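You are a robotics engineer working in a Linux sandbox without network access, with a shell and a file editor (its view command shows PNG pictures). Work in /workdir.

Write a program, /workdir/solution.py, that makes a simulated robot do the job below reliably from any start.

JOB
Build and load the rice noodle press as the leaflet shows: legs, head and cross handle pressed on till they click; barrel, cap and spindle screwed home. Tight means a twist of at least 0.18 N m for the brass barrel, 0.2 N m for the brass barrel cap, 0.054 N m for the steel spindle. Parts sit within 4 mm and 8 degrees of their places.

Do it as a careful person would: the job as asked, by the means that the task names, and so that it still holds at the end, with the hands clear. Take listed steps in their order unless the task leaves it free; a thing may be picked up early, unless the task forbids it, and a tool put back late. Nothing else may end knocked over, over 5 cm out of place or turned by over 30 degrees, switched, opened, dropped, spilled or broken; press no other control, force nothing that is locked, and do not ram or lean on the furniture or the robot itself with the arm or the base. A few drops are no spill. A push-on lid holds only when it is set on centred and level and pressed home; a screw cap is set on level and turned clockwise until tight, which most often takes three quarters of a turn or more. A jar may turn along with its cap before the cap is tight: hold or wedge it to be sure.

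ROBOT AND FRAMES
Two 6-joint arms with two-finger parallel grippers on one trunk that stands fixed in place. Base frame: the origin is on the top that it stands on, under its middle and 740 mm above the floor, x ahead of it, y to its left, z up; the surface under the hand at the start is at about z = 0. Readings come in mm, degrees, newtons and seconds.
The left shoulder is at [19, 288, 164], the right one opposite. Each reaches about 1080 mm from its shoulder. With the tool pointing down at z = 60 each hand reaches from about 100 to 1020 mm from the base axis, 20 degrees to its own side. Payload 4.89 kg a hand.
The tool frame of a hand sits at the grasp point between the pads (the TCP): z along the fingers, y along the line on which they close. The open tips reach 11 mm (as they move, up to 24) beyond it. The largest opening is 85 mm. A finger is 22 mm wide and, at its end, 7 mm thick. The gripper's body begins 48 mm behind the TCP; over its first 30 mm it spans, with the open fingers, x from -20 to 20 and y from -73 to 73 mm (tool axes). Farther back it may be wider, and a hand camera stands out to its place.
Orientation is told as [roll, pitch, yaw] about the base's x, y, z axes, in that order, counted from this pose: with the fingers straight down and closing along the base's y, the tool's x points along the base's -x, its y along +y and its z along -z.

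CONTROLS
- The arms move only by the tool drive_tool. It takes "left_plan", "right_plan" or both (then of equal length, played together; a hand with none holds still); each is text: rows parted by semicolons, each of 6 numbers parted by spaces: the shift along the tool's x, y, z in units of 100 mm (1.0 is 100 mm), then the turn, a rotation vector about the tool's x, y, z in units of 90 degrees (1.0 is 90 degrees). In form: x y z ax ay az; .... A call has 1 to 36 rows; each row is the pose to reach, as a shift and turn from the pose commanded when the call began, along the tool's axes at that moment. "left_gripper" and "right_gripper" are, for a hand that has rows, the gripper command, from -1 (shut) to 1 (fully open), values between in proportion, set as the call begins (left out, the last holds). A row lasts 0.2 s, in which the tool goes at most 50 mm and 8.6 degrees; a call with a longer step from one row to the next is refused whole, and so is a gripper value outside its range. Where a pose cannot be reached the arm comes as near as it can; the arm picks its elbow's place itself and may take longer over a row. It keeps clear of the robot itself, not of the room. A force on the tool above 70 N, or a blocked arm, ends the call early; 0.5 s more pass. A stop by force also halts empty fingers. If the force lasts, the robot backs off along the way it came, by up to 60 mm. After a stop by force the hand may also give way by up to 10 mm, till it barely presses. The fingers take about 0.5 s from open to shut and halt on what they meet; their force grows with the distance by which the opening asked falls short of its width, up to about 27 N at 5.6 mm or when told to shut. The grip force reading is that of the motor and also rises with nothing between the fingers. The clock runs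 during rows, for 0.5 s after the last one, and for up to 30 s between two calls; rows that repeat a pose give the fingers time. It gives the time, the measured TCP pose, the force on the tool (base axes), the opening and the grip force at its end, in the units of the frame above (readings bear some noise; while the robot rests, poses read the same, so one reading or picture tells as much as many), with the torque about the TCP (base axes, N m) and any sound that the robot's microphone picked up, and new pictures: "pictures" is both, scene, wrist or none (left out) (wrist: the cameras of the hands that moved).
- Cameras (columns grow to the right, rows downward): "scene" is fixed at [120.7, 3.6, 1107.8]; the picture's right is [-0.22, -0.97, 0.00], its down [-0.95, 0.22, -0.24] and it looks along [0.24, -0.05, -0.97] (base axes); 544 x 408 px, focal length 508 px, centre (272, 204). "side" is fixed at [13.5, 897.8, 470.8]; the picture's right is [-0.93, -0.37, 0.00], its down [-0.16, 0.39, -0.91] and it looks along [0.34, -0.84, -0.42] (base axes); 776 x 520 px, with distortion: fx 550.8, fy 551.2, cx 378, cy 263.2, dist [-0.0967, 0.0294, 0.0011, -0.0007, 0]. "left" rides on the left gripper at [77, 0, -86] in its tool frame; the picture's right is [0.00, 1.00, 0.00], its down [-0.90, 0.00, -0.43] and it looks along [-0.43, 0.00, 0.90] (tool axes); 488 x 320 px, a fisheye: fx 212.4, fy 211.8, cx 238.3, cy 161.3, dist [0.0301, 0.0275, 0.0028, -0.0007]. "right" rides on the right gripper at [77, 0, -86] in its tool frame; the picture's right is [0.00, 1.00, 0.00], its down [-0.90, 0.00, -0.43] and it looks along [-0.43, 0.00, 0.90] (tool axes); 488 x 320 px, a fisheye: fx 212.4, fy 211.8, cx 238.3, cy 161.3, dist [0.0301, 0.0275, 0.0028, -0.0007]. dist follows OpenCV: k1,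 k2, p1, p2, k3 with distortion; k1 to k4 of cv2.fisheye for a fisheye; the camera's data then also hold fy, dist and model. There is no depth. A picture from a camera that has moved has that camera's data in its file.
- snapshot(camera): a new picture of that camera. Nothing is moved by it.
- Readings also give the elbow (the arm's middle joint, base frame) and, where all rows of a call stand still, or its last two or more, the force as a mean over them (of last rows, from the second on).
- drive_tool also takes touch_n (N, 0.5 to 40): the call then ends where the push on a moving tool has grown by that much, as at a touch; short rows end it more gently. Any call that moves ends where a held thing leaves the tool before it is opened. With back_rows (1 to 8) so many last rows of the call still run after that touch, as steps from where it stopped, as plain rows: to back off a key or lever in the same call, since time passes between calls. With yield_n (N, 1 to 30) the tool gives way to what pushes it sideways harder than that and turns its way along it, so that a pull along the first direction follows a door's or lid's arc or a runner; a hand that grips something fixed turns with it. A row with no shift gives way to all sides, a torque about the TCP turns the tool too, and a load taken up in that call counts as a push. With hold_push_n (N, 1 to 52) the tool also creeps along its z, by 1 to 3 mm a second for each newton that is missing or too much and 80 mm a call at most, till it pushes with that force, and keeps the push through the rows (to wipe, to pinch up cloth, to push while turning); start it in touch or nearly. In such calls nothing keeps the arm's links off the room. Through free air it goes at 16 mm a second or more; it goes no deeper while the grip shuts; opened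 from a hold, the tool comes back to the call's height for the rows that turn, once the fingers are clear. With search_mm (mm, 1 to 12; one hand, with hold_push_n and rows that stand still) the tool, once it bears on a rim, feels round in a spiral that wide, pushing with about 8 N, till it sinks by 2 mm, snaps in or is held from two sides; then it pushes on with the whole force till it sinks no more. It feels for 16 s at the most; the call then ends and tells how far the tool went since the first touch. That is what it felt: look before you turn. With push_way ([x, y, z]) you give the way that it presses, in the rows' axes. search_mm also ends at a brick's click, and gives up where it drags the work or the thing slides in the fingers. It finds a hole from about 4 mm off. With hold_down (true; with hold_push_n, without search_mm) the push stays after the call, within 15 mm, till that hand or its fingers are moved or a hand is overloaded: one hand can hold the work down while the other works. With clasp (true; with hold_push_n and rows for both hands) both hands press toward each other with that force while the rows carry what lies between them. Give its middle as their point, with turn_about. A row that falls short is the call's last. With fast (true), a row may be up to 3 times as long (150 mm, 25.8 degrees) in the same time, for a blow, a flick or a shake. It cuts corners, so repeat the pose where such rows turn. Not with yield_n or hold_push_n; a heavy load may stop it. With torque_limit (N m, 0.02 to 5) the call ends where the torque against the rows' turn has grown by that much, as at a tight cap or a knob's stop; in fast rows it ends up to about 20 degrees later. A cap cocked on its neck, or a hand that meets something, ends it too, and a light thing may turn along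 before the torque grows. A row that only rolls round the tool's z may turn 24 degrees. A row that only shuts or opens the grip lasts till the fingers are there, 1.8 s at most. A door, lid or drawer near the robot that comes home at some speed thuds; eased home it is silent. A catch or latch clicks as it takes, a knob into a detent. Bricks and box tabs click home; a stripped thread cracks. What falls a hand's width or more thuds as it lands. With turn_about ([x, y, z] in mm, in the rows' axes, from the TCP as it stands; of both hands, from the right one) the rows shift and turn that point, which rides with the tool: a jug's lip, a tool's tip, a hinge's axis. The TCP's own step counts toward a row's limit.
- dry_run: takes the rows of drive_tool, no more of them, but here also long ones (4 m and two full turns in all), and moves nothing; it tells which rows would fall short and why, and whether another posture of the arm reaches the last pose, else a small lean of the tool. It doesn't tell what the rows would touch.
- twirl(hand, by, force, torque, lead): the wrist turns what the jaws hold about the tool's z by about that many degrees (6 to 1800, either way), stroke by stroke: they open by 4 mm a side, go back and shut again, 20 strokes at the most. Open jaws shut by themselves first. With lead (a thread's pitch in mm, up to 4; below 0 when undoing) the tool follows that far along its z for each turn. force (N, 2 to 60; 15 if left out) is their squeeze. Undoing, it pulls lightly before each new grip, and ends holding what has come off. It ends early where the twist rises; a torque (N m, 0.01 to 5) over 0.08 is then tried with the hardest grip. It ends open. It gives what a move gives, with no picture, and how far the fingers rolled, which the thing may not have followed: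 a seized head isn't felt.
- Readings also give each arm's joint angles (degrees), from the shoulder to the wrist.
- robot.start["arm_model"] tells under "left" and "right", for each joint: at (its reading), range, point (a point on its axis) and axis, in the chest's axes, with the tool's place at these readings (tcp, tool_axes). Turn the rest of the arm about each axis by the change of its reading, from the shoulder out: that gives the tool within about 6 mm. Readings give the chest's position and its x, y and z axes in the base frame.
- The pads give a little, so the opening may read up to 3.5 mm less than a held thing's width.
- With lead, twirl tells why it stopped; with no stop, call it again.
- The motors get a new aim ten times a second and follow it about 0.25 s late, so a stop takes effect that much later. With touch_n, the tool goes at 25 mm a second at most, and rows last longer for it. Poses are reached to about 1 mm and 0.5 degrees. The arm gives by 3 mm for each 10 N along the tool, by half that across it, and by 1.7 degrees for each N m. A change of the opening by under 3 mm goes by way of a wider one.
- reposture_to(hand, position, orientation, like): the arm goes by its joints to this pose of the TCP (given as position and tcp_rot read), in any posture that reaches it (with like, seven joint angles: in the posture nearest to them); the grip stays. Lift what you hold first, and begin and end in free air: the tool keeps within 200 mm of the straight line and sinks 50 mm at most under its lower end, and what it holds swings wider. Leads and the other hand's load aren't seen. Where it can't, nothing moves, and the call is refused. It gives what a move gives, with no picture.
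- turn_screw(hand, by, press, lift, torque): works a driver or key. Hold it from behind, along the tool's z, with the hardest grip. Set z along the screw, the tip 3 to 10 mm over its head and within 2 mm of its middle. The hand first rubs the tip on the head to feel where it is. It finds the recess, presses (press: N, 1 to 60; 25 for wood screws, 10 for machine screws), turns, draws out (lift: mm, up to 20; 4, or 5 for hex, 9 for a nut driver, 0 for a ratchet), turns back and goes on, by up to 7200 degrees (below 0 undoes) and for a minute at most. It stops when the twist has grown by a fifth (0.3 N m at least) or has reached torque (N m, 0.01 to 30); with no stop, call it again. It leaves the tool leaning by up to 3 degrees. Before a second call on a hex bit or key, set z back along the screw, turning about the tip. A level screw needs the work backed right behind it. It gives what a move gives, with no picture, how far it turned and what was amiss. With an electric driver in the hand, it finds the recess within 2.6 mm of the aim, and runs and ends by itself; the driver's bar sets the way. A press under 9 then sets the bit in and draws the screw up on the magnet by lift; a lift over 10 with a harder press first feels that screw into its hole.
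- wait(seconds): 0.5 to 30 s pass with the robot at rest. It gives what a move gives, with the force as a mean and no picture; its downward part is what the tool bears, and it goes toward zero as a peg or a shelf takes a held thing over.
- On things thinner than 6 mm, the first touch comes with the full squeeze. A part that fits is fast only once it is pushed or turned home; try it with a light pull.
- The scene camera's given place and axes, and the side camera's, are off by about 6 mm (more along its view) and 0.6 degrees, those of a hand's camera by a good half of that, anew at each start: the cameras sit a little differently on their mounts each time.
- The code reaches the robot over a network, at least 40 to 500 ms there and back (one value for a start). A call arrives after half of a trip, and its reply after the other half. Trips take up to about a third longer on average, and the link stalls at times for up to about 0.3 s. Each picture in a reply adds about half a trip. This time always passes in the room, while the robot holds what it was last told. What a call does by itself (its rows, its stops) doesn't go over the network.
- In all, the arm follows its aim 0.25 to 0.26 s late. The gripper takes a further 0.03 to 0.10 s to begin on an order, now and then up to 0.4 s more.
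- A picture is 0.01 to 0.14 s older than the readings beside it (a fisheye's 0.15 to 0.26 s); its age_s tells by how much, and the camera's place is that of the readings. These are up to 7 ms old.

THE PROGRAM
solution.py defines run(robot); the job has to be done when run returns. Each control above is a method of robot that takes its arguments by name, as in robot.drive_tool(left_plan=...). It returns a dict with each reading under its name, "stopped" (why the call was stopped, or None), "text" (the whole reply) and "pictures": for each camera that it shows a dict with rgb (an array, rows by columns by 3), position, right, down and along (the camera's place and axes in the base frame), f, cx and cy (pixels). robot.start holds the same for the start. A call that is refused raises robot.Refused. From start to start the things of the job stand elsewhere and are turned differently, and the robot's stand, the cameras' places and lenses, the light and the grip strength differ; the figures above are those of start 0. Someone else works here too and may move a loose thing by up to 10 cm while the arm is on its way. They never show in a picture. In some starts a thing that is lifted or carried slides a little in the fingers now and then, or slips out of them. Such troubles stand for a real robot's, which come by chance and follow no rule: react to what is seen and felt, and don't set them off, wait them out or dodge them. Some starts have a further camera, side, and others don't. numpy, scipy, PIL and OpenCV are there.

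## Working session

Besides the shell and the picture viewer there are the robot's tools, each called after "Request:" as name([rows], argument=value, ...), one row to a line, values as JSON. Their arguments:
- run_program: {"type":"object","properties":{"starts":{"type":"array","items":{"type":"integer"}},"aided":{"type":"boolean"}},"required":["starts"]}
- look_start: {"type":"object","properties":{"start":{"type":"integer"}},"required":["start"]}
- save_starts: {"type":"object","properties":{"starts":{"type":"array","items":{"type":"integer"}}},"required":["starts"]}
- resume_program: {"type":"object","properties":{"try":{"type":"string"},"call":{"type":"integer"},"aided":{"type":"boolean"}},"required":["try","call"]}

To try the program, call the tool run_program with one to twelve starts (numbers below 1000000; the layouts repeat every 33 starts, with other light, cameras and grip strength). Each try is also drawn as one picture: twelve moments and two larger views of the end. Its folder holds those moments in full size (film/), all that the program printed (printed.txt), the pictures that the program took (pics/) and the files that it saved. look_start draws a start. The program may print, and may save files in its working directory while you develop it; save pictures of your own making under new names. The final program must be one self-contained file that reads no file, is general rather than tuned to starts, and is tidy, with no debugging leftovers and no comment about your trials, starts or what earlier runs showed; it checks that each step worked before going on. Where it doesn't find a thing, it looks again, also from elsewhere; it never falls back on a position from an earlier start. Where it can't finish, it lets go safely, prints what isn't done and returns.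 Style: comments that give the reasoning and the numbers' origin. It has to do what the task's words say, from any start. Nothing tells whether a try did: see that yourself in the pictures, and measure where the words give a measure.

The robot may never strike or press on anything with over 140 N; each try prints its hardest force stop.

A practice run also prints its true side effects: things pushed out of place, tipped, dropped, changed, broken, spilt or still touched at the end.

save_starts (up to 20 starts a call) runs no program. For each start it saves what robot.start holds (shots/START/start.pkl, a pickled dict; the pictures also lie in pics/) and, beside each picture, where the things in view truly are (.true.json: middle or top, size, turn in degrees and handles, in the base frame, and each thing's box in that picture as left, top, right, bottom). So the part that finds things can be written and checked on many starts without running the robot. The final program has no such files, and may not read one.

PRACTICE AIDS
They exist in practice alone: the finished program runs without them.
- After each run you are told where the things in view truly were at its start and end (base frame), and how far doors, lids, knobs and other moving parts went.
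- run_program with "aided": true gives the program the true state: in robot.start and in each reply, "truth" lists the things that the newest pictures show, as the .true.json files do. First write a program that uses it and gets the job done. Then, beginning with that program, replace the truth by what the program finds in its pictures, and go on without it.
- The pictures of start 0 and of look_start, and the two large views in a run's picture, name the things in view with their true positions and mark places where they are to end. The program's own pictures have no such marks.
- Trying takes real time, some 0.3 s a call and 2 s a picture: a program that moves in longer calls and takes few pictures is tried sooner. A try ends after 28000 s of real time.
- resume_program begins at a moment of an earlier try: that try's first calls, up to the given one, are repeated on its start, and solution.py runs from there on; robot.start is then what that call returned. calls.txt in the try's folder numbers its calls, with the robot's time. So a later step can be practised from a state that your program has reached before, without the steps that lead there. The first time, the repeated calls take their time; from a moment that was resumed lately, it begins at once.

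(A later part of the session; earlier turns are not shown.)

```bash
cd /workdir && cat src/s4_motion.py
```

```text
# ---------------------------------------------------------------------------------- the room

# The camera mast between the arms, as capsules: foot, plate, pole.
MAST = [((0, 0, 0), (0, 0, 40), 52), ((-85, 0, 100), (52, 0, 100), 32),
        ((0, 0, 105), (-180, 0, 850), 20)]
BACK_WALL, SHELF_FRONT, SHELF_UNDER = 730.0, 400.0, 650.0
LEAFLET_TOP = 265.0
SAFE_HEIGHT = 95.0  # over the tallest loose part: the legs in their holders reach 86


class Room:
    """What the arms have to keep clear of. Until they are seen, walls and leaflet count as near."""

    def __init__(self):
        self.right_edge, self.left_edge = -545.0, 620.0
        self.things = {}

    def fixed_distance(self, points):
        x, y, z = np.moveaxis(points, -1, 0)
        # A wall stands just behind the table's right edge; on the left lies another's work.
        distance = np.minimum(y - self.right_edge + 10, BACK_WALL - x)
        distance = np.minimum(distance, np.maximum(self.left_edge + 70 - y,
                                                   z - np.where(x > 440, LEAFLET_TOP, 130)))
        distance = np.minimum(distance, np.maximum(SHELF_FRONT - x, SHELF_UNDER - z))
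        for start, end, radius in MAST:
            mast = capsule_distance(points, np.array(start, float), np.array(end, float), radius)
            distance = np.minimum(distance, mast - 8)
        leaflet = self.things.get("leaflet")
        pose, half_width = (leaflet.pose, 210) if leaflet else (shift(460, 0, 0), 400)
        x, y, z = np.moveaxis(apply(inverse(pose), points), -1, 0)
        slope = np.radians(LEAFLET_SLOPE)
        easel = np.maximum(np.maximum(z * np.cos(slope) - x * np.sin(slope), z - LEAFLET_TOP),
                           np.abs(y) - half_width)
        return np.minimum(distance, easel + 8)

    def thing_distance(self, points, radii, skip=()):
        """How far each row of spheres stays from the table and the things on it."""
        distance = points[..., 2] - radii
        for name, thing in self.things.items():
            near = np.linalg.norm(points - thing.centre, axis=-1) < thing.radius + radii + 40
            if name not in skip and name != "leaflet" and near.any():
                sizes = np.broadcast_to(radii, near.shape)[near]
                distance[near] = np.minimum(distance[near],
                                            thing.distance(points[near], sizes + 30) - sizes)
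        return distance.min(1)


# ---------------------------------------------------------------------------------- moving

ROW_MM, ROW_DEGREES, ROWS = 45.0, 8.0, 36  # just under what one row and one call may hold
CAMERA_PLACE = np.array([77.0, 0.0, -86.0])  # in the tool frame
SIGHT = np.array([-0.36, 0.0, 0.933])  # a line of sight well clear of the fingers
# The controller halts the hand some way off the robot; by dry_run, these margins to the foot,
# column, shoulder, upper arm and forearm, and to the other arm, keep out of that zone.
OWN_MARGINS, OTHER_MARGIN = {0: 28, 1: 37, 2: 27, 3: 35, 5: 15}, 37
PARK = solve_arm("right", tool_pose([290, -410, 540]))  # high, and short of the shelf


class Arm:
    """One arm: its readings, its commanded pose and moves that keep clear of the room."""

    def __init__(self, robot, side, room, readings):
        self.robot, self.side, self.room, self.readings = robot, side, room, readings
        self.other = None
        self.camera = Camera()
        self.aim = self.pose
        self.load = None  # the name of the part in the fingers
        self.hold = np.eye(4)  # that part's pose in the tool frame
        self.random = np.random.default_rng(0)

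    def read(self, name):
        return self.readings[f"{self.side}_{name}"]

    @property
    def pose(self):
        return tool_pose(self.read("position"), *self.read("tcp_rot"))

    @property
    def joints(self):
        return np.delete(self.read("joint angles"), 2)  # the third reading is no joint

    @property
    def opening(self):
        return float(np.clip(self.read("grip_width"), 0, FULL_OPEN))

    @property
    def parked(self):
        return np.abs(self.joints - PARK)[:5].max() < 3

    @property
    def downward(self):
        return [round(float(v), 4) for v in -self.aim[2, :3]]

    def twist(self, worth):
        """The torque that holds back a clockwise turn. One reading is off by 0.03 N m, so one that
        is worth knowing is taken three times."""
        twists = [self.read("torque")[2]]
        while len(twists) < 3 and np.mean(twists) > max(worth, 0.06):
            twists.append(self.call("wait", seconds=0.5)[f"{self.side}_torque"][2])
        return np.mean(twists)

    def call(self, control, **arguments):
        """Calls a control and keeps its readings. Joints snap as they take and pop as they give."""
        reply = getattr(self.robot, control)(**arguments)
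        self.readings.update(reply)
        sounds = "".join(line for line in reply["text"].splitlines() if line.startswith("heard"))
        self.readings["clicked"] += sounds.count("snap") - sounds.count("pop")
        if self.load:
            self.room.things[self.load].pose = self.pose @ self.hold
        return reply

    def look(self):
        picture = self.call("snapshot", camera=self.side)["pictures"][self.side]
        spheres = []
        for arm in (self, self.other):
            hand = hand_spheres(arm.opening) + (0, 0, 0, 1.5)
            hand = hand[hand[:, 0] < 50] if arm is self else hand
            centres, radii = link_spheres(chain(arm.side, arm.joints)[1][:6 if arm is self else 9])
            spheres += [np.c_[apply(arm.pose, hand[:, :3]), hand[:, 3]], np.c_[centres[0], radii]]
        return View(picture, self.camera, np.vstack(spheres))

    def clearance(self, joints, opening=None, skip=(), planning=False):
        """For each row of joints: the slack left over the margins to robot and room, the
        distance to the things, and the height. Plans count on the other arm being parked."""
        tool, links = chain(self.side, joints)
        hand = hand_spheres(self.opening if opening is None else opening)
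        if self.load and not planning:
            load = Thing(self.room.things[self.load].kind, self.hold).surface(14.0)
            hand = np.vstack([hand, np.c_[load, np.ones(len(load))]])
        centres, radii = link_spheres(links[2:])
        carried = np.einsum("nij,kj->nki", tool[:, :3, :3], hand[:, :3]) + tool[:, None, :3, 3]
        centres, radii = np.concatenate([centres, carried], 1), np.r_[radii, hand[:, 3]]
        slack = (self.room.fixed_distance(centres) - radii).min(1) - 12
        for link, margin in OWN_MARGINS.items():
            start, end, radius = links[link]
            count = len(hand) + 5 * (link < 5)  # with the last wrist housing, which ends the links
            apart = capsule_distance(centres[:, -count:], start[:, None], end[:, None], radius)
            slack = np.minimum(slack, (apart - radii[-count:]).min(1) - margin)
        tool, others = chain(self.other.side, PARK if planning else self.other.joints)
        others = [(a[0], b[0], r) for a, b, r in others]
        others.append((apply(tool[0], (0, 0, -80)), apply(tool[0], (0, 0, -30)), 95))
        for start, end, radius in others:
            apart = capsule_distance(centres, start, end, radius) - radii
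            slack = np.minimum(slack, apart.min(1) - OTHER_MARGIN)
        # The larger a sphere, the rougher it stands for the real shape.
        things = self.room.thing_distance(centres, 1.15 * radii - 0.5, (self.load, *skip))
        return slack, things, (centres[..., 2] - radii).min(1)

    def route(self, goal, opening):
        """Joint angles along a free way to the goal: the shortest through a net of random poses,
        whose links are checked only as they are needed."""
        start = self.joints
        slack, things, height = self.clearance(np.array([start, goal]), opening)
        least = (min(0, slack.min()) - 1, min(25, 0.8 * things.min() - 1),
                 min(SAFE_HEIGHT, height.min() - 2))

        def between(a, b, step):
            return np.linspace(a, b, int(np.abs(b - a).max() / step) + 2)

        def clear(rows):
            return np.all([v >= b for v, b in zip(self.clearance(rows, opening), least)], 0)

        def free(a, b):
            return all(clear(between(a, b, step)).all() for step in (12, 2))

        if free(start, goal):
            return between(start, goal, 0.5)
        ends = chain(self.side, np.array([start, goal]))[0]
        vias = [solve_arm(self.side, shift(0, 0, up) @ end @ shift(0, 0, -back))
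                for end in ends for up, back in ((40, 0), (100, 0), (0, 50), (50, 50), (-150, 0))]
        for k in range(300):
            place = blend(*ends, self.random.uniform())[:3, 3] + 50 * Z
            place = place if k % 2 else (300, place[1], 260)  # the middle of the free room
            vias.append(solve_arm(self.side, tool_pose(place + self.random.normal(0, 70, 3),
                                                       *self.random.normal(0, 14, 2))))
            if vias[-1] is not None:
                vias[-1][5] = start[5] + (goal[5] - start[5]) * self.random.uniform()
        vias = np.array([start] + [via for via in vias if via is not None])
        nodes = np.vstack([start, goal, vias[1:][clear(vias)[1:]][:90]])
        # Long links are seldom free, so they count for more; each corner costs a little too.
        lengths = np.linalg.norm((nodes[:, None] - nodes) * (1, 1, 1, 0.6, 0.6, 0.3), axis=-1)
        lengths, checked = lengths + lengths ** 2 / 200 + 6, set()
        for _ in range(500):
            before = csgraph.dijkstra(lengths, indices=1, return_predecessors=True)[1]
            if before[0] < 0:
                break
            way = [0]
            while way[-1] != 1:
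                way.append(before[way[-1]])
            for a, b in zip(way, way[1:]):
                if (a, b) not in checked and not free(nodes[a], nodes[b]):
                    lengths[a, b] = lengths[b, a] = np.inf
                    break
                checked.add((a, b))
            else:
                return np.vstack([between(nodes[a], nodes[b], 0.5) for a, b in zip(way, way[1:])])
        raise Trouble(f"the {self.side} arm finds no free way")

    def drive(self, poses, opening=None, **options):
        """One call of drive_tool through the poses; keeps track of the commanded pose."""
        steps = [inverse(self.aim) @ pose for pose in poses]
        rows = [np.r_[step[:3, 3] / 100, turn_of(step) / 90] for step in steps]
        options[f"{self.side}_plan"] = "; ".join(" ".join(f"{v:.5f}" for v in r) for r in rows)
        if opening is not None:
            options[f"{self.side}_gripper"] = float(np.clip(opening / FULL_OPEN * 2 - 1, -1, 1))
        reply = self.call("drive_tool", **options)
        astray = gap(self.pose, poses[-1]) > 7 + 0.3 * np.linalg.norm(self.read("contact_force")) \
            or np.linalg.norm(turn_of(inverse(self.pose) @ poses[-1])) > 3 \
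            or "out of reach" in reply["text"]
        reply["arrived"] = not (reply["stopped"] or astray)
        self.aim = poses[-1] if reply["arrived"] and "hold_push_n" not in options else self.pose
        if "left the tool" in reply["text"] and self.load:
            raise Slipped(f"the {self.load} has slipped out of the fingers")
        return reply

    def play(self, path, speed=1.0, rest=1, opening=None, **options):
        """Drives along a finely sampled path of poses, easing in and out."""
        steps = [max(gap(a, b) / ROW_MM, np.linalg.norm(turn_of(inverse(a) @ b)) / ROW_DEGREES)
                 for a, b in zip(path, path[1:])]
        done = np.r_[0, np.cumsum(steps)] + 1e-9 * np.arange(len(path))
        count = 1
        while True:
            k = np.arange(count)
            sizes = speed * np.minimum(1, np.minimum((k + 1) / 3, (count - k) / 4))
            if sizes.sum() >= done[-1]:
                break
            count += 1
        marks = np.interp(np.cumsum(sizes) / sizes.sum() * done[-1], done, np.arange(len(path)))
        lows = np.minimum(marks.astype(int), len(path) - 2)
        poses = [blend(path[low], path[low + 1], mark - low) for low, mark in zip(lows, marks)]
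        poses += poses[-1:] * rest
        while True:
            count = 1  # a call's rows are rotation vectors, so it turns by less than half a turn
            while count < min(ROWS, len(poses)) and \
                    np.linalg.norm(turn_of(inverse(self.aim) @ poses[count])) < 170:
                count += 1
            reply = self.drive(poses[:count], opening, **options)
            poses, opening = poses[count:], None
            if not poses or not reply["arrived"]:
                return reply

    def line(self, goal, speed=1.0, **options):
        return self.play([self.aim, goal], speed, **options)

    def roll(self, angle, sink=0.0):
        """Turns the tool about its own z while it goes along it; such rows may turn 24 degrees."""
        calls = int(abs(angle) / 178) + 1
        for _ in range(calls):
            shares = np.linspace(0, 1 / calls, int(abs(angle) / calls / 22) + 2)[1:]
            reply = self.drive([self.aim @ shift(share * sink * Z) @ turn(share * angle * Z)
                                for share in shares])
        return reply

    def go_to(self, joints, opening=None):
        """Goes to these joint angles through free air."""
        for _ in range(3):
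            way = self.route(joints, self.opening if opening is None else max(opening, self.opening))
            path = [self.aim, *chain(self.side, way)[0][min(2, len(way) - 1):]]
            if self.play(path, rest=2, opening=opening)["arrived"]:
                return
        raise Trouble(f"the {self.side} arm is stopped on its way")

    def travel(self, goal, opening=None):
        """Goes to a pose through free air, once the other arm is parked."""
        joints = solve_arm(self.side, goal)
        if joints is None:
            raise Trouble(f"a pose is out of the {self.side} arm's reach")
        self.other.park()
        self.go_to(joints, opening)

    def park(self):
        if not self.parked:
            self.go_to(PARK)

    def settle(self, goal, within=0.6):
        """The joints stick by a few mm after a move; small nudges take that out. The height
        matters half as much as the rest."""
        for _ in range(3):
            miss = inverse(self.pose) @ goal
            off = np.linalg.norm((goal - self.pose)[:3, 3] * (1, 1, 0.5))
            if off < within and np.linalg.norm(turn_of(miss)) < 0.6:
                break
            nudge = blend(np.eye(4), miss, 0.7)
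            if np.linalg.norm(turn_of(miss)) < 0.45:
                nudge[:3, :3] = np.eye(3)
            self.line(self.aim @ nudge, 0.1, rest=0)

    def set_opening(self, opening):
        return self.drive([self.aim], opening)

    def back_off(self, distance=70.0):
        """Draws the hand back along its fingers, as far as that is free."""
        for share in (1, 0.7, 0.4):
            goal = self.aim @ shift(0, 0, -share * distance)
            joints = solve_arm(self.side, goal)
            if joints is not None and self.clearance(joints)[0][0] > -3:
                return self.line(goal, 0.4, rest=2)
        return self.line(shift(0, 0, 0.6 * distance) @ self.aim, 0.4, rest=2)

    def viewpoint(self, target, seen_from=(), distance=205.0):
        """The cost and the tool pose of a look at the target, from a direction well apart from
        those in seen_from."""
        choices = []
        for yaw, pitch in itertools.product(range(0, 360, 20), (0, 15, 30, 45, -15, -30)):
            pose = tool_pose(np.zeros(3), 0, pitch, yaw)
            sight = pose[:3, :3] @ SIGHT
            pose[:3, 3] = target - distance * sight - pose[:3, :3] @ CAMERA_PLACE
            pose[:3, 3] -= sight * max(0, (SAFE_HEIGHT + 30 - pose[2, 3]) / -sight[2])
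            joints = solve_arm(self.side, pose)
            if joints is not None:
                apart = min((angle_between(sight, old) for old in seen_from), default=45)
                cost = np.abs(joints - self.joints).max() + 8 * max(0, 36 - apart) + abs(pitch)
                choices.append((cost + 4 * max(0, angle_between(sight, -Z) - 35), pose, joints))
        choices.sort(key=lambda choice: choice[0])
        for cost, pose, joints in choices:
            slack, things, _ = self.clearance(joints, FULL_OPEN, planning=True)
            sight = np.linspace(apply(pose, CAMERA_PLACE), target, 20)[:-3]
            links = chain(self.side, joints)[1][:4] + chain(self.other.side, PARK)[1]
            hidden = any(capsule_distance(sight, a[0], b[0], r).min() < 10 for a, b, r in links)
            if slack[0] > 0 and things[0] > 25 and not hidden \
                    and self.room.fixed_distance(sight).min() > 0 \
                    and self.room.thing_distance(sight[None], np.zeros(1))[0] > 0:
                return cost + 60 * (not self.other.parked), pose
        return np.inf, None
```

```bash
cd /workdir && cat src/s2_shapes.py src/s5_planning.py
```

```text
# ---------------------------------------------------------------------------------- shapes

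class Lathe:
    """A turned body; its profile (radius, height) runs from the foot outward, up and back in."""

    def __init__(self, colour, profile, pose=np.eye(4), bevel=0.5):
        self.colour, self.pose, self.back, self.bevel = colour, pose, inverse(pose), bevel
        corners = np.array(profile, float)
        runs = np.roll(corners, -1, 0) - corners
        normals = unit(runs[:, ::-1] * (1, -1))
        off_axis = corners[:, 0] > 0
        faces = off_axis | np.roll(off_axis, -1)
        self.starts, self.runs, self.normals = corners[faces], runs[faces], normals[faces]
        self.corners, self.after = corners[off_axis], normals[off_axis]
        self.before = np.roll(normals, 1, 0)[off_axis]
        radius = corners[:, 0].max()
        self.low = np.array([-radius, -radius, corners[:, 1].min()])
        self.high = np.array([radius, radius, corners[:, 1].max()])

    def distance(self, points):
        flat = np.stack([np.hypot(points[:, 0], points[:, 1]), points[:, 2]], -1)
        offset = flat[:, None] - self.starts
        share = np.clip((offset * self.runs).sum(-1) / (self.runs ** 2).sum(-1), 0, 1)
        distance = np.linalg.norm(offset - share[..., None] * self.runs, axis=-1).min(1)
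        level = offset[..., 1] / np.where(self.runs[:, 1] == 0, 1e-9, self.runs[:, 1])
        crossed = (level >= 0) & (level < 1) & (offset[..., 0] < level * self.runs[:, 0])
        return np.where(crossed.sum(1) % 2, -distance, distance)

    def first_hit(self, eye, rays):
        """Where each ray eye + t * ray first meets a face, as t."""
        (r0, z0), (dr, dz) = self.starts.T, self.runs.T
        flat = dz == 0
        slope = dr / np.where(flat, 1, dz)
        near, grow = r0 + slope * (eye[2] - z0), slope * rays[:, 2:]
        a = (rays[:, :2] ** 2).sum(1, keepdims=True) - grow ** 2 + 1e-9
        b = rays[:, :2] @ eye[:2, None] - near * grow
        square = b * b - a * (eye[:2] @ eye[:2] - near ** 2)
        first = np.full(a.shape, np.inf)
        for sign in (-1, 1):
            t = np.where(flat, (z0 - eye[2]) / (rays[:, 2:] + 1e-9),
                         (sign * np.sqrt(np.abs(square)) - b) / a)
            radius = np.hypot(eye[0] + t * rays[:, :1], eye[1] + t * rays[:, 1:2])
            share = np.where(flat, radius - r0, eye[2] + t * rays[:, 2:] - z0) / np.where(flat, dr, dz)
            met = (flat | (square > 0)) & (share >= 0) & (share <= 1) & (t > 0)
            first = np.where(met, np.minimum(first, t), first)
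        return first.min(1)

    def edges(self, eye, step):
        """Rows of point, tangent and the normals of the two faces: rims and silhouettes."""
        rows = []
        for (r, z), before, after in zip(self.corners, self.before, self.after):
            out = heading(np.linspace(0, 360, max(8, int(2 * np.pi * r / step)), endpoint=False))
            rows.append([r * out + z * Z, np.cross(out, Z),
                         before[0] * out + before[1] * Z, after[0] * out + after[1] * Z])
        for start, run, normal in zip(self.starts, self.runs, self.normals):
            length = np.hypot(*run)
            facing = normal @ (start - (0, eye[2])) / (normal[0] * np.hypot(*eye[:2]) + 1e-9)
            if abs(facing) < 1 and normal[0] > 0 and length > 1.5 * step:
                count = int(length / step)
                r, z = (start + (np.arange(count)[:, None] + 0.5) / count * run).T[:, :, None]
                for sign in (-1, 1):
                    angle = np.degrees(np.arctan2(eye[1], eye[0]) + sign * np.arccos(facing))
                    out = heading(np.full(count, angle))
                    face = normal[0] * out + normal[1] * Z
                    rows.append([r * out + z * Z, (run[0] * out + run[1] * Z) / length, face, face])
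        return np.concatenate(rows, 1)


class Block:
    def __init__(self, colour, low, high, pose=np.eye(4), bevel=0.5):
        self.colour, self.pose, self.back, self.bevel = colour, pose, inverse(pose), bevel
        self.low, self.high = np.array(low, float), np.array(high, float)

    def distance(self, points):
        return box_distance(points, self.low, self.high)

    def first_hit(self, eye, rays):
        ends = np.array([self.low - eye, self.high - eye])[:, None] / (rays + 1e-9)
        enter, leave = ends.min(0).max(1), ends.max(0).min(1)
        return np.where((enter < leave) & (enter > 0), enter, np.inf)

    def edges(self, eye, step):
        rows, middle, half = [], (self.low + self.high) / 2, (self.high - self.low) / 2
        for k, one, two in itertools.product(range(3), (-1, 1), (-1, 1)):
            along, first, second = np.roll(np.eye(3), -k, 0)
            count = int(2 * half[k] / step) + 1
            spread = (2 * np.arange(count)[:, None] + 1) / count - 1
            points = middle + half * (spread * along + one * first + two * second)
            rows.append(np.broadcast_arrays(points, one * two * along, one * first, two * second))
        return np.concatenate(rows, 1)


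def rod(colour, radius, low, high, pose=np.eye(4), bevel=0.5):
    return Lathe(colour, [(0, low), (radius, low), (radius, high), (0, high)], pose, bevel)


def tube(colour, inner, outer, low, high, pose=np.eye(4), bevel=0.5):
    return Lathe(colour, [(inner, low), (outer, low), (outer, high), (inner, high)], pose, bevel)


# The kit's parts, measured in hand-camera pictures and with the fingers. Each has its origin in
# the middle of its foot and z upward as it stands in the finished press.
LEG_CIRCLE = 72.0
SPOKES = [turn(angle * Z) for angle in (0, 120, 240)]
SOCKETS = [spoke @ shift(LEG_CIRCLE, 0, 0) for spoke in SPOKES]
HOLDERS = [shift(90, y, 0) for y in (-90, -20, 50)]
POSTS = {"disc": shift(-90, 90, 0), "handle": shift(-5, -55, 0) @ turn(90 * Z)}
LEAFLET_SLOPE = 63.0
SHAPES = {
    "base": [rod("green", 94, 0, 10, bevel=0.8)]
    + [tube("green", 5.9, 12.2, 10, 21, socket) for socket in SOCKETS],
    "leg": [Lathe("pale", [(0, 0), (4.5, 0), (4.5, 10), (8.5, 10), (8.5, 63.5), (4.1, 63.5),
                           (4.1, 72), (0, 72)])],
    "dish": [Lathe("pale", [(0, 0), (35.5, 0), (47.4, 18.6), (35, 1.9), (0, 1.9)], bevel=0)],
    "head": [Lathe("green", [(20.3, 0), (30, 0), (30, 23), (26.4, 23), (26.4, 7), (20.3, 7)], bevel=1)]
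    + [tube("green", 4.9, 11.7, 3, 9, socket) for socket in SOCKETS]
    + [Block("green", (29, -7.7, 3.5), (63, 7.7, 8.7), spoke) for spoke in SPOKES],
    "disc": [rod("brass", 25.1, 0, 6, bevel=0.8)],
    "barrel": [tube("brass", 21.9, 25.1, 0, 68)],
    "dough": [rod("pale", 18.2, 0, 34, bevel=4.5)],
    "piston": [rod("brown", 20.3, 0, 26, bevel=1.3)],
    "cap": [Lathe("brass", [(26, 0), (30, 0), (30, 13), (11, 13), (11, 22), (5.3, 22), (5.3, 9),
                            (26, 9)], bevel=0.8)],
    "spindle": [Lathe("pale", [(0, 0), (4.3, 0), (4.3, 39.7), (11.4, 39.7), (11.4, 54.3), (4.1, 54.3),
                               (4.1, 64), (0, 64)])],
    "handle": [Lathe("brass", [(4.5, 0), (10.9, 0), (10.9, 15.6), (0, 15.6), (0, 10), (4.5, 10)], bevel=1.5)]
    + [Lathe("brown", [(0, 10), (4.5, 10), (4.5, 17), (6.6, 22), (6.6, 55), (0, 55)],
             shift(0, 0, 9) @ turn(way * Y), 2) for way in (-90, 90)],
    "left board": [Block("board", (-130.2, -150.2, 1.5), (130.2, 150.2, 12), bevel=1.5)]
    + [tube("brown", 5, 12.3, 12, 24, holder) for holder in HOLDERS],
    "right board": [Block("board", (-130.2, -130.2, 1.5), (130.2, 130.2, 12), bevel=1.5),
                    rod("brown", 15, 12, 20, POSTS["disc"]), rod("brown", 4, 12, 19, POSTS["handle"]),
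                    tube("brown", 5, 12, 12, 34, shift(85, -40, 0))],
    "leaflet": [Block("pale", (0, -210, -2), (297, 210, 0), turn(-LEAFLET_SLOPE * Y), 0)],
}


FIXTURES = ("base", "left board", "right board", "leaflet")
FLAT = np.diag([20, 20, 0.3, 0.3, 0.3, 20])  # the play of a thing that stands on a known level
LOOSE = np.diag([20, 20, 8, 12, 12, 20])


class Thing:
    """A part of the kit, a board or the leaflet, at the pose where it was last seen."""

    def __init__(self, kind, pose):
        self.kind, self.pose, self.solids = kind, pose, SHAPES[kind]
        corners = np.vstack([apply(s.pose, list(itertools.product(*zip(s.low, s.high))))
                             for s in self.solids])
        self.low, self.high = corners.min(0), corners.max(0)
        self.radius = np.linalg.norm(self.high - self.low) / 2
        self.score = self.weight = 0.0  # how well the pictures bear the pose out
        self.play = FLAT
        self.views = []  # those that show it where it is now
        self.inspected = False

    @property
    def centre(self):
        return apply(self.pose, (self.low + self.high) / 2 * (1 if self.kind == "leaflet" else Z))

    def surface(self, step):
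        """Points along all rims and edges, about a step apart."""
        return np.vstack([apply(self.pose @ solid.pose, solid.edges(1e4 * X, step)[0])
                          for solid in self.solids])

    def distance(self, points, exact_within=30.0):
        """Signed distance from the surface; farther out, that from the bounding box."""
        local = apply(inverse(self.pose), points)
        distance = box_distance(local, self.low, self.high)
        near = distance < exact_within
        if near.any():
            distance[near] = np.min([s.distance(apply(s.back, local[near])) for s in self.solids], 0)
        return distance

    def first_hit(self, eye, rays):
        first = np.full(len(rays), np.inf)
        for solid in self.solids:
            back = solid.back @ inverse(self.pose)
            start, turned = apply(back, eye), rays @ back[:3, :3].T
            middle = (solid.low + solid.high) / 2 - start
            near = np.linalg.norm(np.cross(unit(turned), middle), axis=1) \
                < np.linalg.norm(solid.high - solid.low) / 2
            if near.any():
                first[near] = np.minimum(first[near], solid.first_hit(start, turned[near]))
        return first

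    def outline(self, eye, step):
        """The edges seen from the eye: points, outward directions square to the line of sight,
        tangents, whether each borders on the background, and the colour class inside."""
        rows, bevels, colours = [], [], []
        for solid in self.solids:
            pose = self.pose @ solid.pose
            edges = solid.edges(apply(inverse(pose), eye), step) @ pose[:3, :3].T
            edges[0] += pose[:3, 3]
            rows.append(edges)
            bevels += [solid.bevel] * edges.shape[1]
            colours += [CLASSES.index(solid.colour)] * edges.shape[1]
        points, tangents, first, second = np.concatenate(rows, 1)
        sight = unit(eye - points)
        facing = np.array([dot(first, sight), dot(second, sight)])
        between = unit(first + second)
        out = np.cross(sight, tangents)
        across = np.linalg.norm(out, axis=1) > 0.2
        out = unit(out) * np.where(dot(out, between) < 0, -1, 1)[:, None]
        convex = dot(np.cross(first, second), tangents) > -1e-6
        contour = convex & (facing.min(0) < 1e-3)
        # An edge is rounded off; what shows of it is its silhouette, or the middle of the bend.
        rounded = np.where(contour[:, None], out, between) \
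            - (first + second) / (1 + dot(first, second))[:, None]
        probes = points + 0.4 * between + 0.6 * sight
        points = points + (np.array(bevels) * convex)[:, None] * rounded
        keep = across & (facing.max(0) > -1e-3) & (contour | (dot(first, second) < 0.9))
        keep[keep] = self.first_hit(eye, probes[keep] - eye) > 1
        border = contour[keep] & np.isinf(self.first_hit(eye, (probes + 2 * out)[keep] - eye))
        return points[keep], out[keep], tangents[keep], border, np.array(colours)[keep]


# ---------------------------------------------------------------------------------- planning

# width: between the pads. holds: heights on the part for the grip's middle, each with how far the
# tips reach past it. seat: the foot's height in the finished press; rim: where it first could
# touch its mate. symmetry: the turns that leave it in its place (15 stands for any).
Part = namedtuple("Part", "width holds seat rim mate symmetry")
PARTS = {
    "leg": Part(17.0, ((50, 14), (42, 6)), 11.0, 21.0, "base", 15),
    "dish": Part(0.0, ((14, 5), (15.5, 4)), 10.0, 13.0, "base", 15),
    "head": Part(60.4, ((17, 6),), 73.0, 80.0, "base", 120),
    "disc": Part(50.0, ((4, 2.7),), 80.0, 96.0, "head", 15),
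    "barrel": Part(50.3, ((54, 10), (42, 8)), 86.0, 96.0, "head", 15),
    "dough": Part(36.4, ((26, 5), (21, 4)), 86.0, 154.0, "barrel", 15),
    "piston": Part(40.4, ((20, 6), (17, 4)), 120.0, 154.0, "barrel", 15),
    "cap": Part(59.8, ((8, 5), (9.5, 3.5), (11.3, 2.5)), 145.5, 154.0, "barrel", 15),
    "spindle": Part(22.8, ((47, 6), (47, 3.5)), 147.0, 167.5, "cap", 15),
    "handle": Part(22.0, ((9, 6),), 201.0, 211.0, "spindle", 60),
}
# pitch in mm; turns from where it begins to where it is home; tight: the job's figure in N m;
# squeeze: by how many mm the fingers are told to shut past the part. At 4.8 N for each mm they
# slip at about twice the job's figure, which spares the thread.
Thread = namedtuple("Thread", "pitch turns tight squeeze")
THREADS = {"barrel": Thread(2.0, 3, 0.18, 4.5), "cap": Thread(2.0, 3, 0.2, 8.0),
           "spindle": Thread(5.0, 4, 0.054, 3.7)}
REVERSIBLE = ("leg", "disc", "barrel", "dough", "piston")  # alike at both ends
CLICKERS = ("leg", "head", "handle")
SUNK = ("disc", "dough", "piston")  # their seats lie deeper in the press than the fingers can go
DISH_WALL = 34.0  # its slope from the upright; it is too wide for the hand and is pinched there
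GAPE, HOVER, FIRST_STROKE = 16.0, 70.0, 72.0

Grasp = namedtuple("Grasp", "hold azimuth tilt flip")
Plan = namedtuple("Plan", "arm grasp place cost")


def grasp_pose(kind, grasp):
    """The tool's pose in the part's frame: closing square to the axis, tilted about that line."""
    height, bite = grasp.hold
    frame = turn(grasp.azimuth * Z) @ shift(0, 0, height)
    if kind == "dish":
        frame = frame @ shift(0, 33.5 + height * np.tan(np.radians(DISH_WALL)), 0) @ turn(-DISH_WALL * X)
    return frame @ turn(grasp.tilt * Y) @ DOWN @ turn(grasp.flip * Z) \
        @ shift(0, 0, bite - tip_reach(PARTS[kind].width))


def let_go_height(kind, tool):
    """How high the part's foot is when it is let go in the press; tool is in the part's frame."""
    part = PARTS[kind]
    if kind in SUNK:
        hand = hand_spheres(part.width)
        return part.rim + 1 - (apply(tool, hand[:, :3])[:, 2] - hand[:, 3]).min()
    return part.seat + (THREADS[kind].pitch * THREADS[kind].turns if kind in THREADS else 0)


def ways_cost(arm, ways, opening, skip=(), margin=2.0):
    """A cost for each list of tool poses: infinite if one is out of reach or touches something,
    and growing as the hand comes near things, the room or the joints' ends."""
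    costs, solved = np.full(len(ways), np.inf), {}
    for k, way in enumerate(ways):
        rows = list(itertools.takewhile(lambda row: row is not None,
                                        (solve_arm(arm.side, pose) for pose in way)))
        if len(rows) == len(way) and np.abs(np.diff(rows, axis=0)).max(initial=0) < 60:
            solved[k] = rows
    if solved:
        rows = np.array(list(solved.values()))
        slack, things, _ = (value.reshape(rows.shape[:2]).min(1) for value in arm.clearance(
            rows.reshape(-1, 6), opening, skip, planning=True))
        ends = np.minimum(rows - JOINT_LOW, JOINT_HIGH - rows).min((1, 2))
        cost = 4 * np.maximum(0, margin + 5 - things) + np.maximum(0, 12 - slack) \
            + 2 * np.maximum(0, 8 - ends) + 0.02 * np.abs(rows[:, 0, 5])
        costs[list(solved)] = np.where((slack > 1) & (things > margin), cost, np.inf)
    return costs


def pick_costs(arm, name, tools):
    """Coming down open round the part, shutting, and lifting it."""
    width = PARTS[arm.room.things[name].kind].width
    costs = ways_cost(arm, [[tool @ shift(0, 0, -back) for back in (0, 15, 35, HOVER)]
                            for tool in tools], width + GAPE)
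    free = np.flatnonzero(np.isfinite(costs))
    lifts = [[shift(0, 0, up) @ tools[k] for up in (0, 40, 90)] for k in free]
    costs[free] = np.maximum(costs[free], ways_cost(arm, lifts, width, (name,), 1.5))
    return costs


def place_costs(arm, name, places, tool, in_press):
    """Coming down on the places with the part, opening and backing off."""
    kind, ways = arm.room.things[name].kind, []
    for place in places:
        down = shift(0, 0, let_go_height(kind, tool) - PARTS[kind].seat if in_press else 0) @ place
        above = 50 + (PARTS[kind].rim - down[2, 3] if in_press else 0)
        ways.append([shift(0, 0, max(above, 45)) @ down @ tool, down @ tool])
        if in_press and kind == "spindle":  # only its thread holds it up, so it is started at once
            ways[-1] += [down @ turn(-share * FIRST_STROKE * Z) @ tool for share in (0.5, 1)]
        ways[-1].append(ways[-1][-1] @ shift(0, 0, -45))
    return ways_cost(arm, ways, PARTS[kind].width + 10, (name,), -1 if kind in SUNK else 0.5)


def plan_move(arms, name, places, in_press, shunned=()):
    """The cheapest arm and grasp that take the part from where it is to one of the places."""
    thing = arms[0].room.things[name]
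    kind, part, best, known = thing.kind, PARTS[thing.kind], Plan(None, None, None, np.inf), {}
    options = []
    for arm, hold, tilt, flip in itertools.product(
            arms, part.holds, range(-90, 91, 15), (0, 180) if kind == "dish" else (0,)):
        reach = np.linalg.norm(thing.centre - SHOULDER * MIRROR[arm.side])
        cost = abs(tilt) + 8 * part.holds.index(hold) + max(0, reach - 450) / 15
        options.append((cost + 40 * shunned.count((arm.side, tilt)), arm, hold, tilt, flip))
    for cost, arm, hold, tilt, flip in sorted(options, key=lambda option: option[0]):
        if cost >= best.cost:
            break
        grasps = [Grasp(hold, azimuth, tilt, flip)
                  for azimuth in range(0, 360, 180 if kind == "handle" else 15)]
        if in_press and kind in SUNK and let_go_height(kind, grasp_pose(kind, grasps[0])) \
                > part.rim + (4 if kind == "disc" else -4):
            continue
        tools = [thing.pose @ grasp_pose(kind, grasp) for grasp in grasps]
        picks = cost + pick_costs(arm, name, tools)
        picks += [0.2 * angle_between(tool[:3, 2], -Z) for tool in tools]
        for k in np.argsort(picks):
            if picks[k] >= best.cost:
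                break
            tool = grasp_pose(kind, grasps[k])
            keys = [(arm.side, hold, *np.rint(4 * (place @ tool)[:3].ravel())) for place in places]
            new = [j for j, key in enumerate(keys) if key not in known]
            known.update(zip([keys[j] for j in new],
                             place_costs(arm, name, [places[j] for j in new], tool, in_press)))
            totals = [picks[k] + known[key] + 0.02 * np.linalg.norm(turn_of(inverse(tools[k]) @ place @ tool))
                      for key, place in zip(keys, places)]
            if min(totals) < best.cost:
                best = Plan(arm, grasps[k], places[np.argmin(totals)], min(totals))
    return best


def free_spots(room, name):
    """Level places on the table or a board with room for the part and the hand, handiest first."""
    thing = room.things[name]
    spots = np.array(list(itertools.product(range(240, 500, 20), range(-400, 401, 20), (0.0, 12.0))))
    ring = np.vstack([0 * Z, heading(np.arange(0, 360, 30))])
    size = np.hypot(*thing.high[:2]) * 0.8 if tilt_of(thing.pose) < 45 else thing.radius
    under = (spots[:, None] + (size + 8) * ring).reshape(-1, 1, 3)
    level = np.abs(room.thing_distance(under + 6 * Z, np.zeros(1), (name,)) - 6) < 1
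    around = spots[:, None] + np.vstack([(size + 32) * ring, size / 2 * ring])
    roomy = (room.thing_distance(around + 22 * Z, np.zeros(1), (name,)) > 9) \
        & (room.fixed_distance(around + 22 * Z).min(1) > 30)
    spots = spots[level.reshape(len(spots), -1).all(1) & roomy]
    handy = np.array([360, np.clip(thing.centre[1], -220, 220), 0])
    return spots[np.argsort(np.linalg.norm(spots - handy, axis=1))]
```

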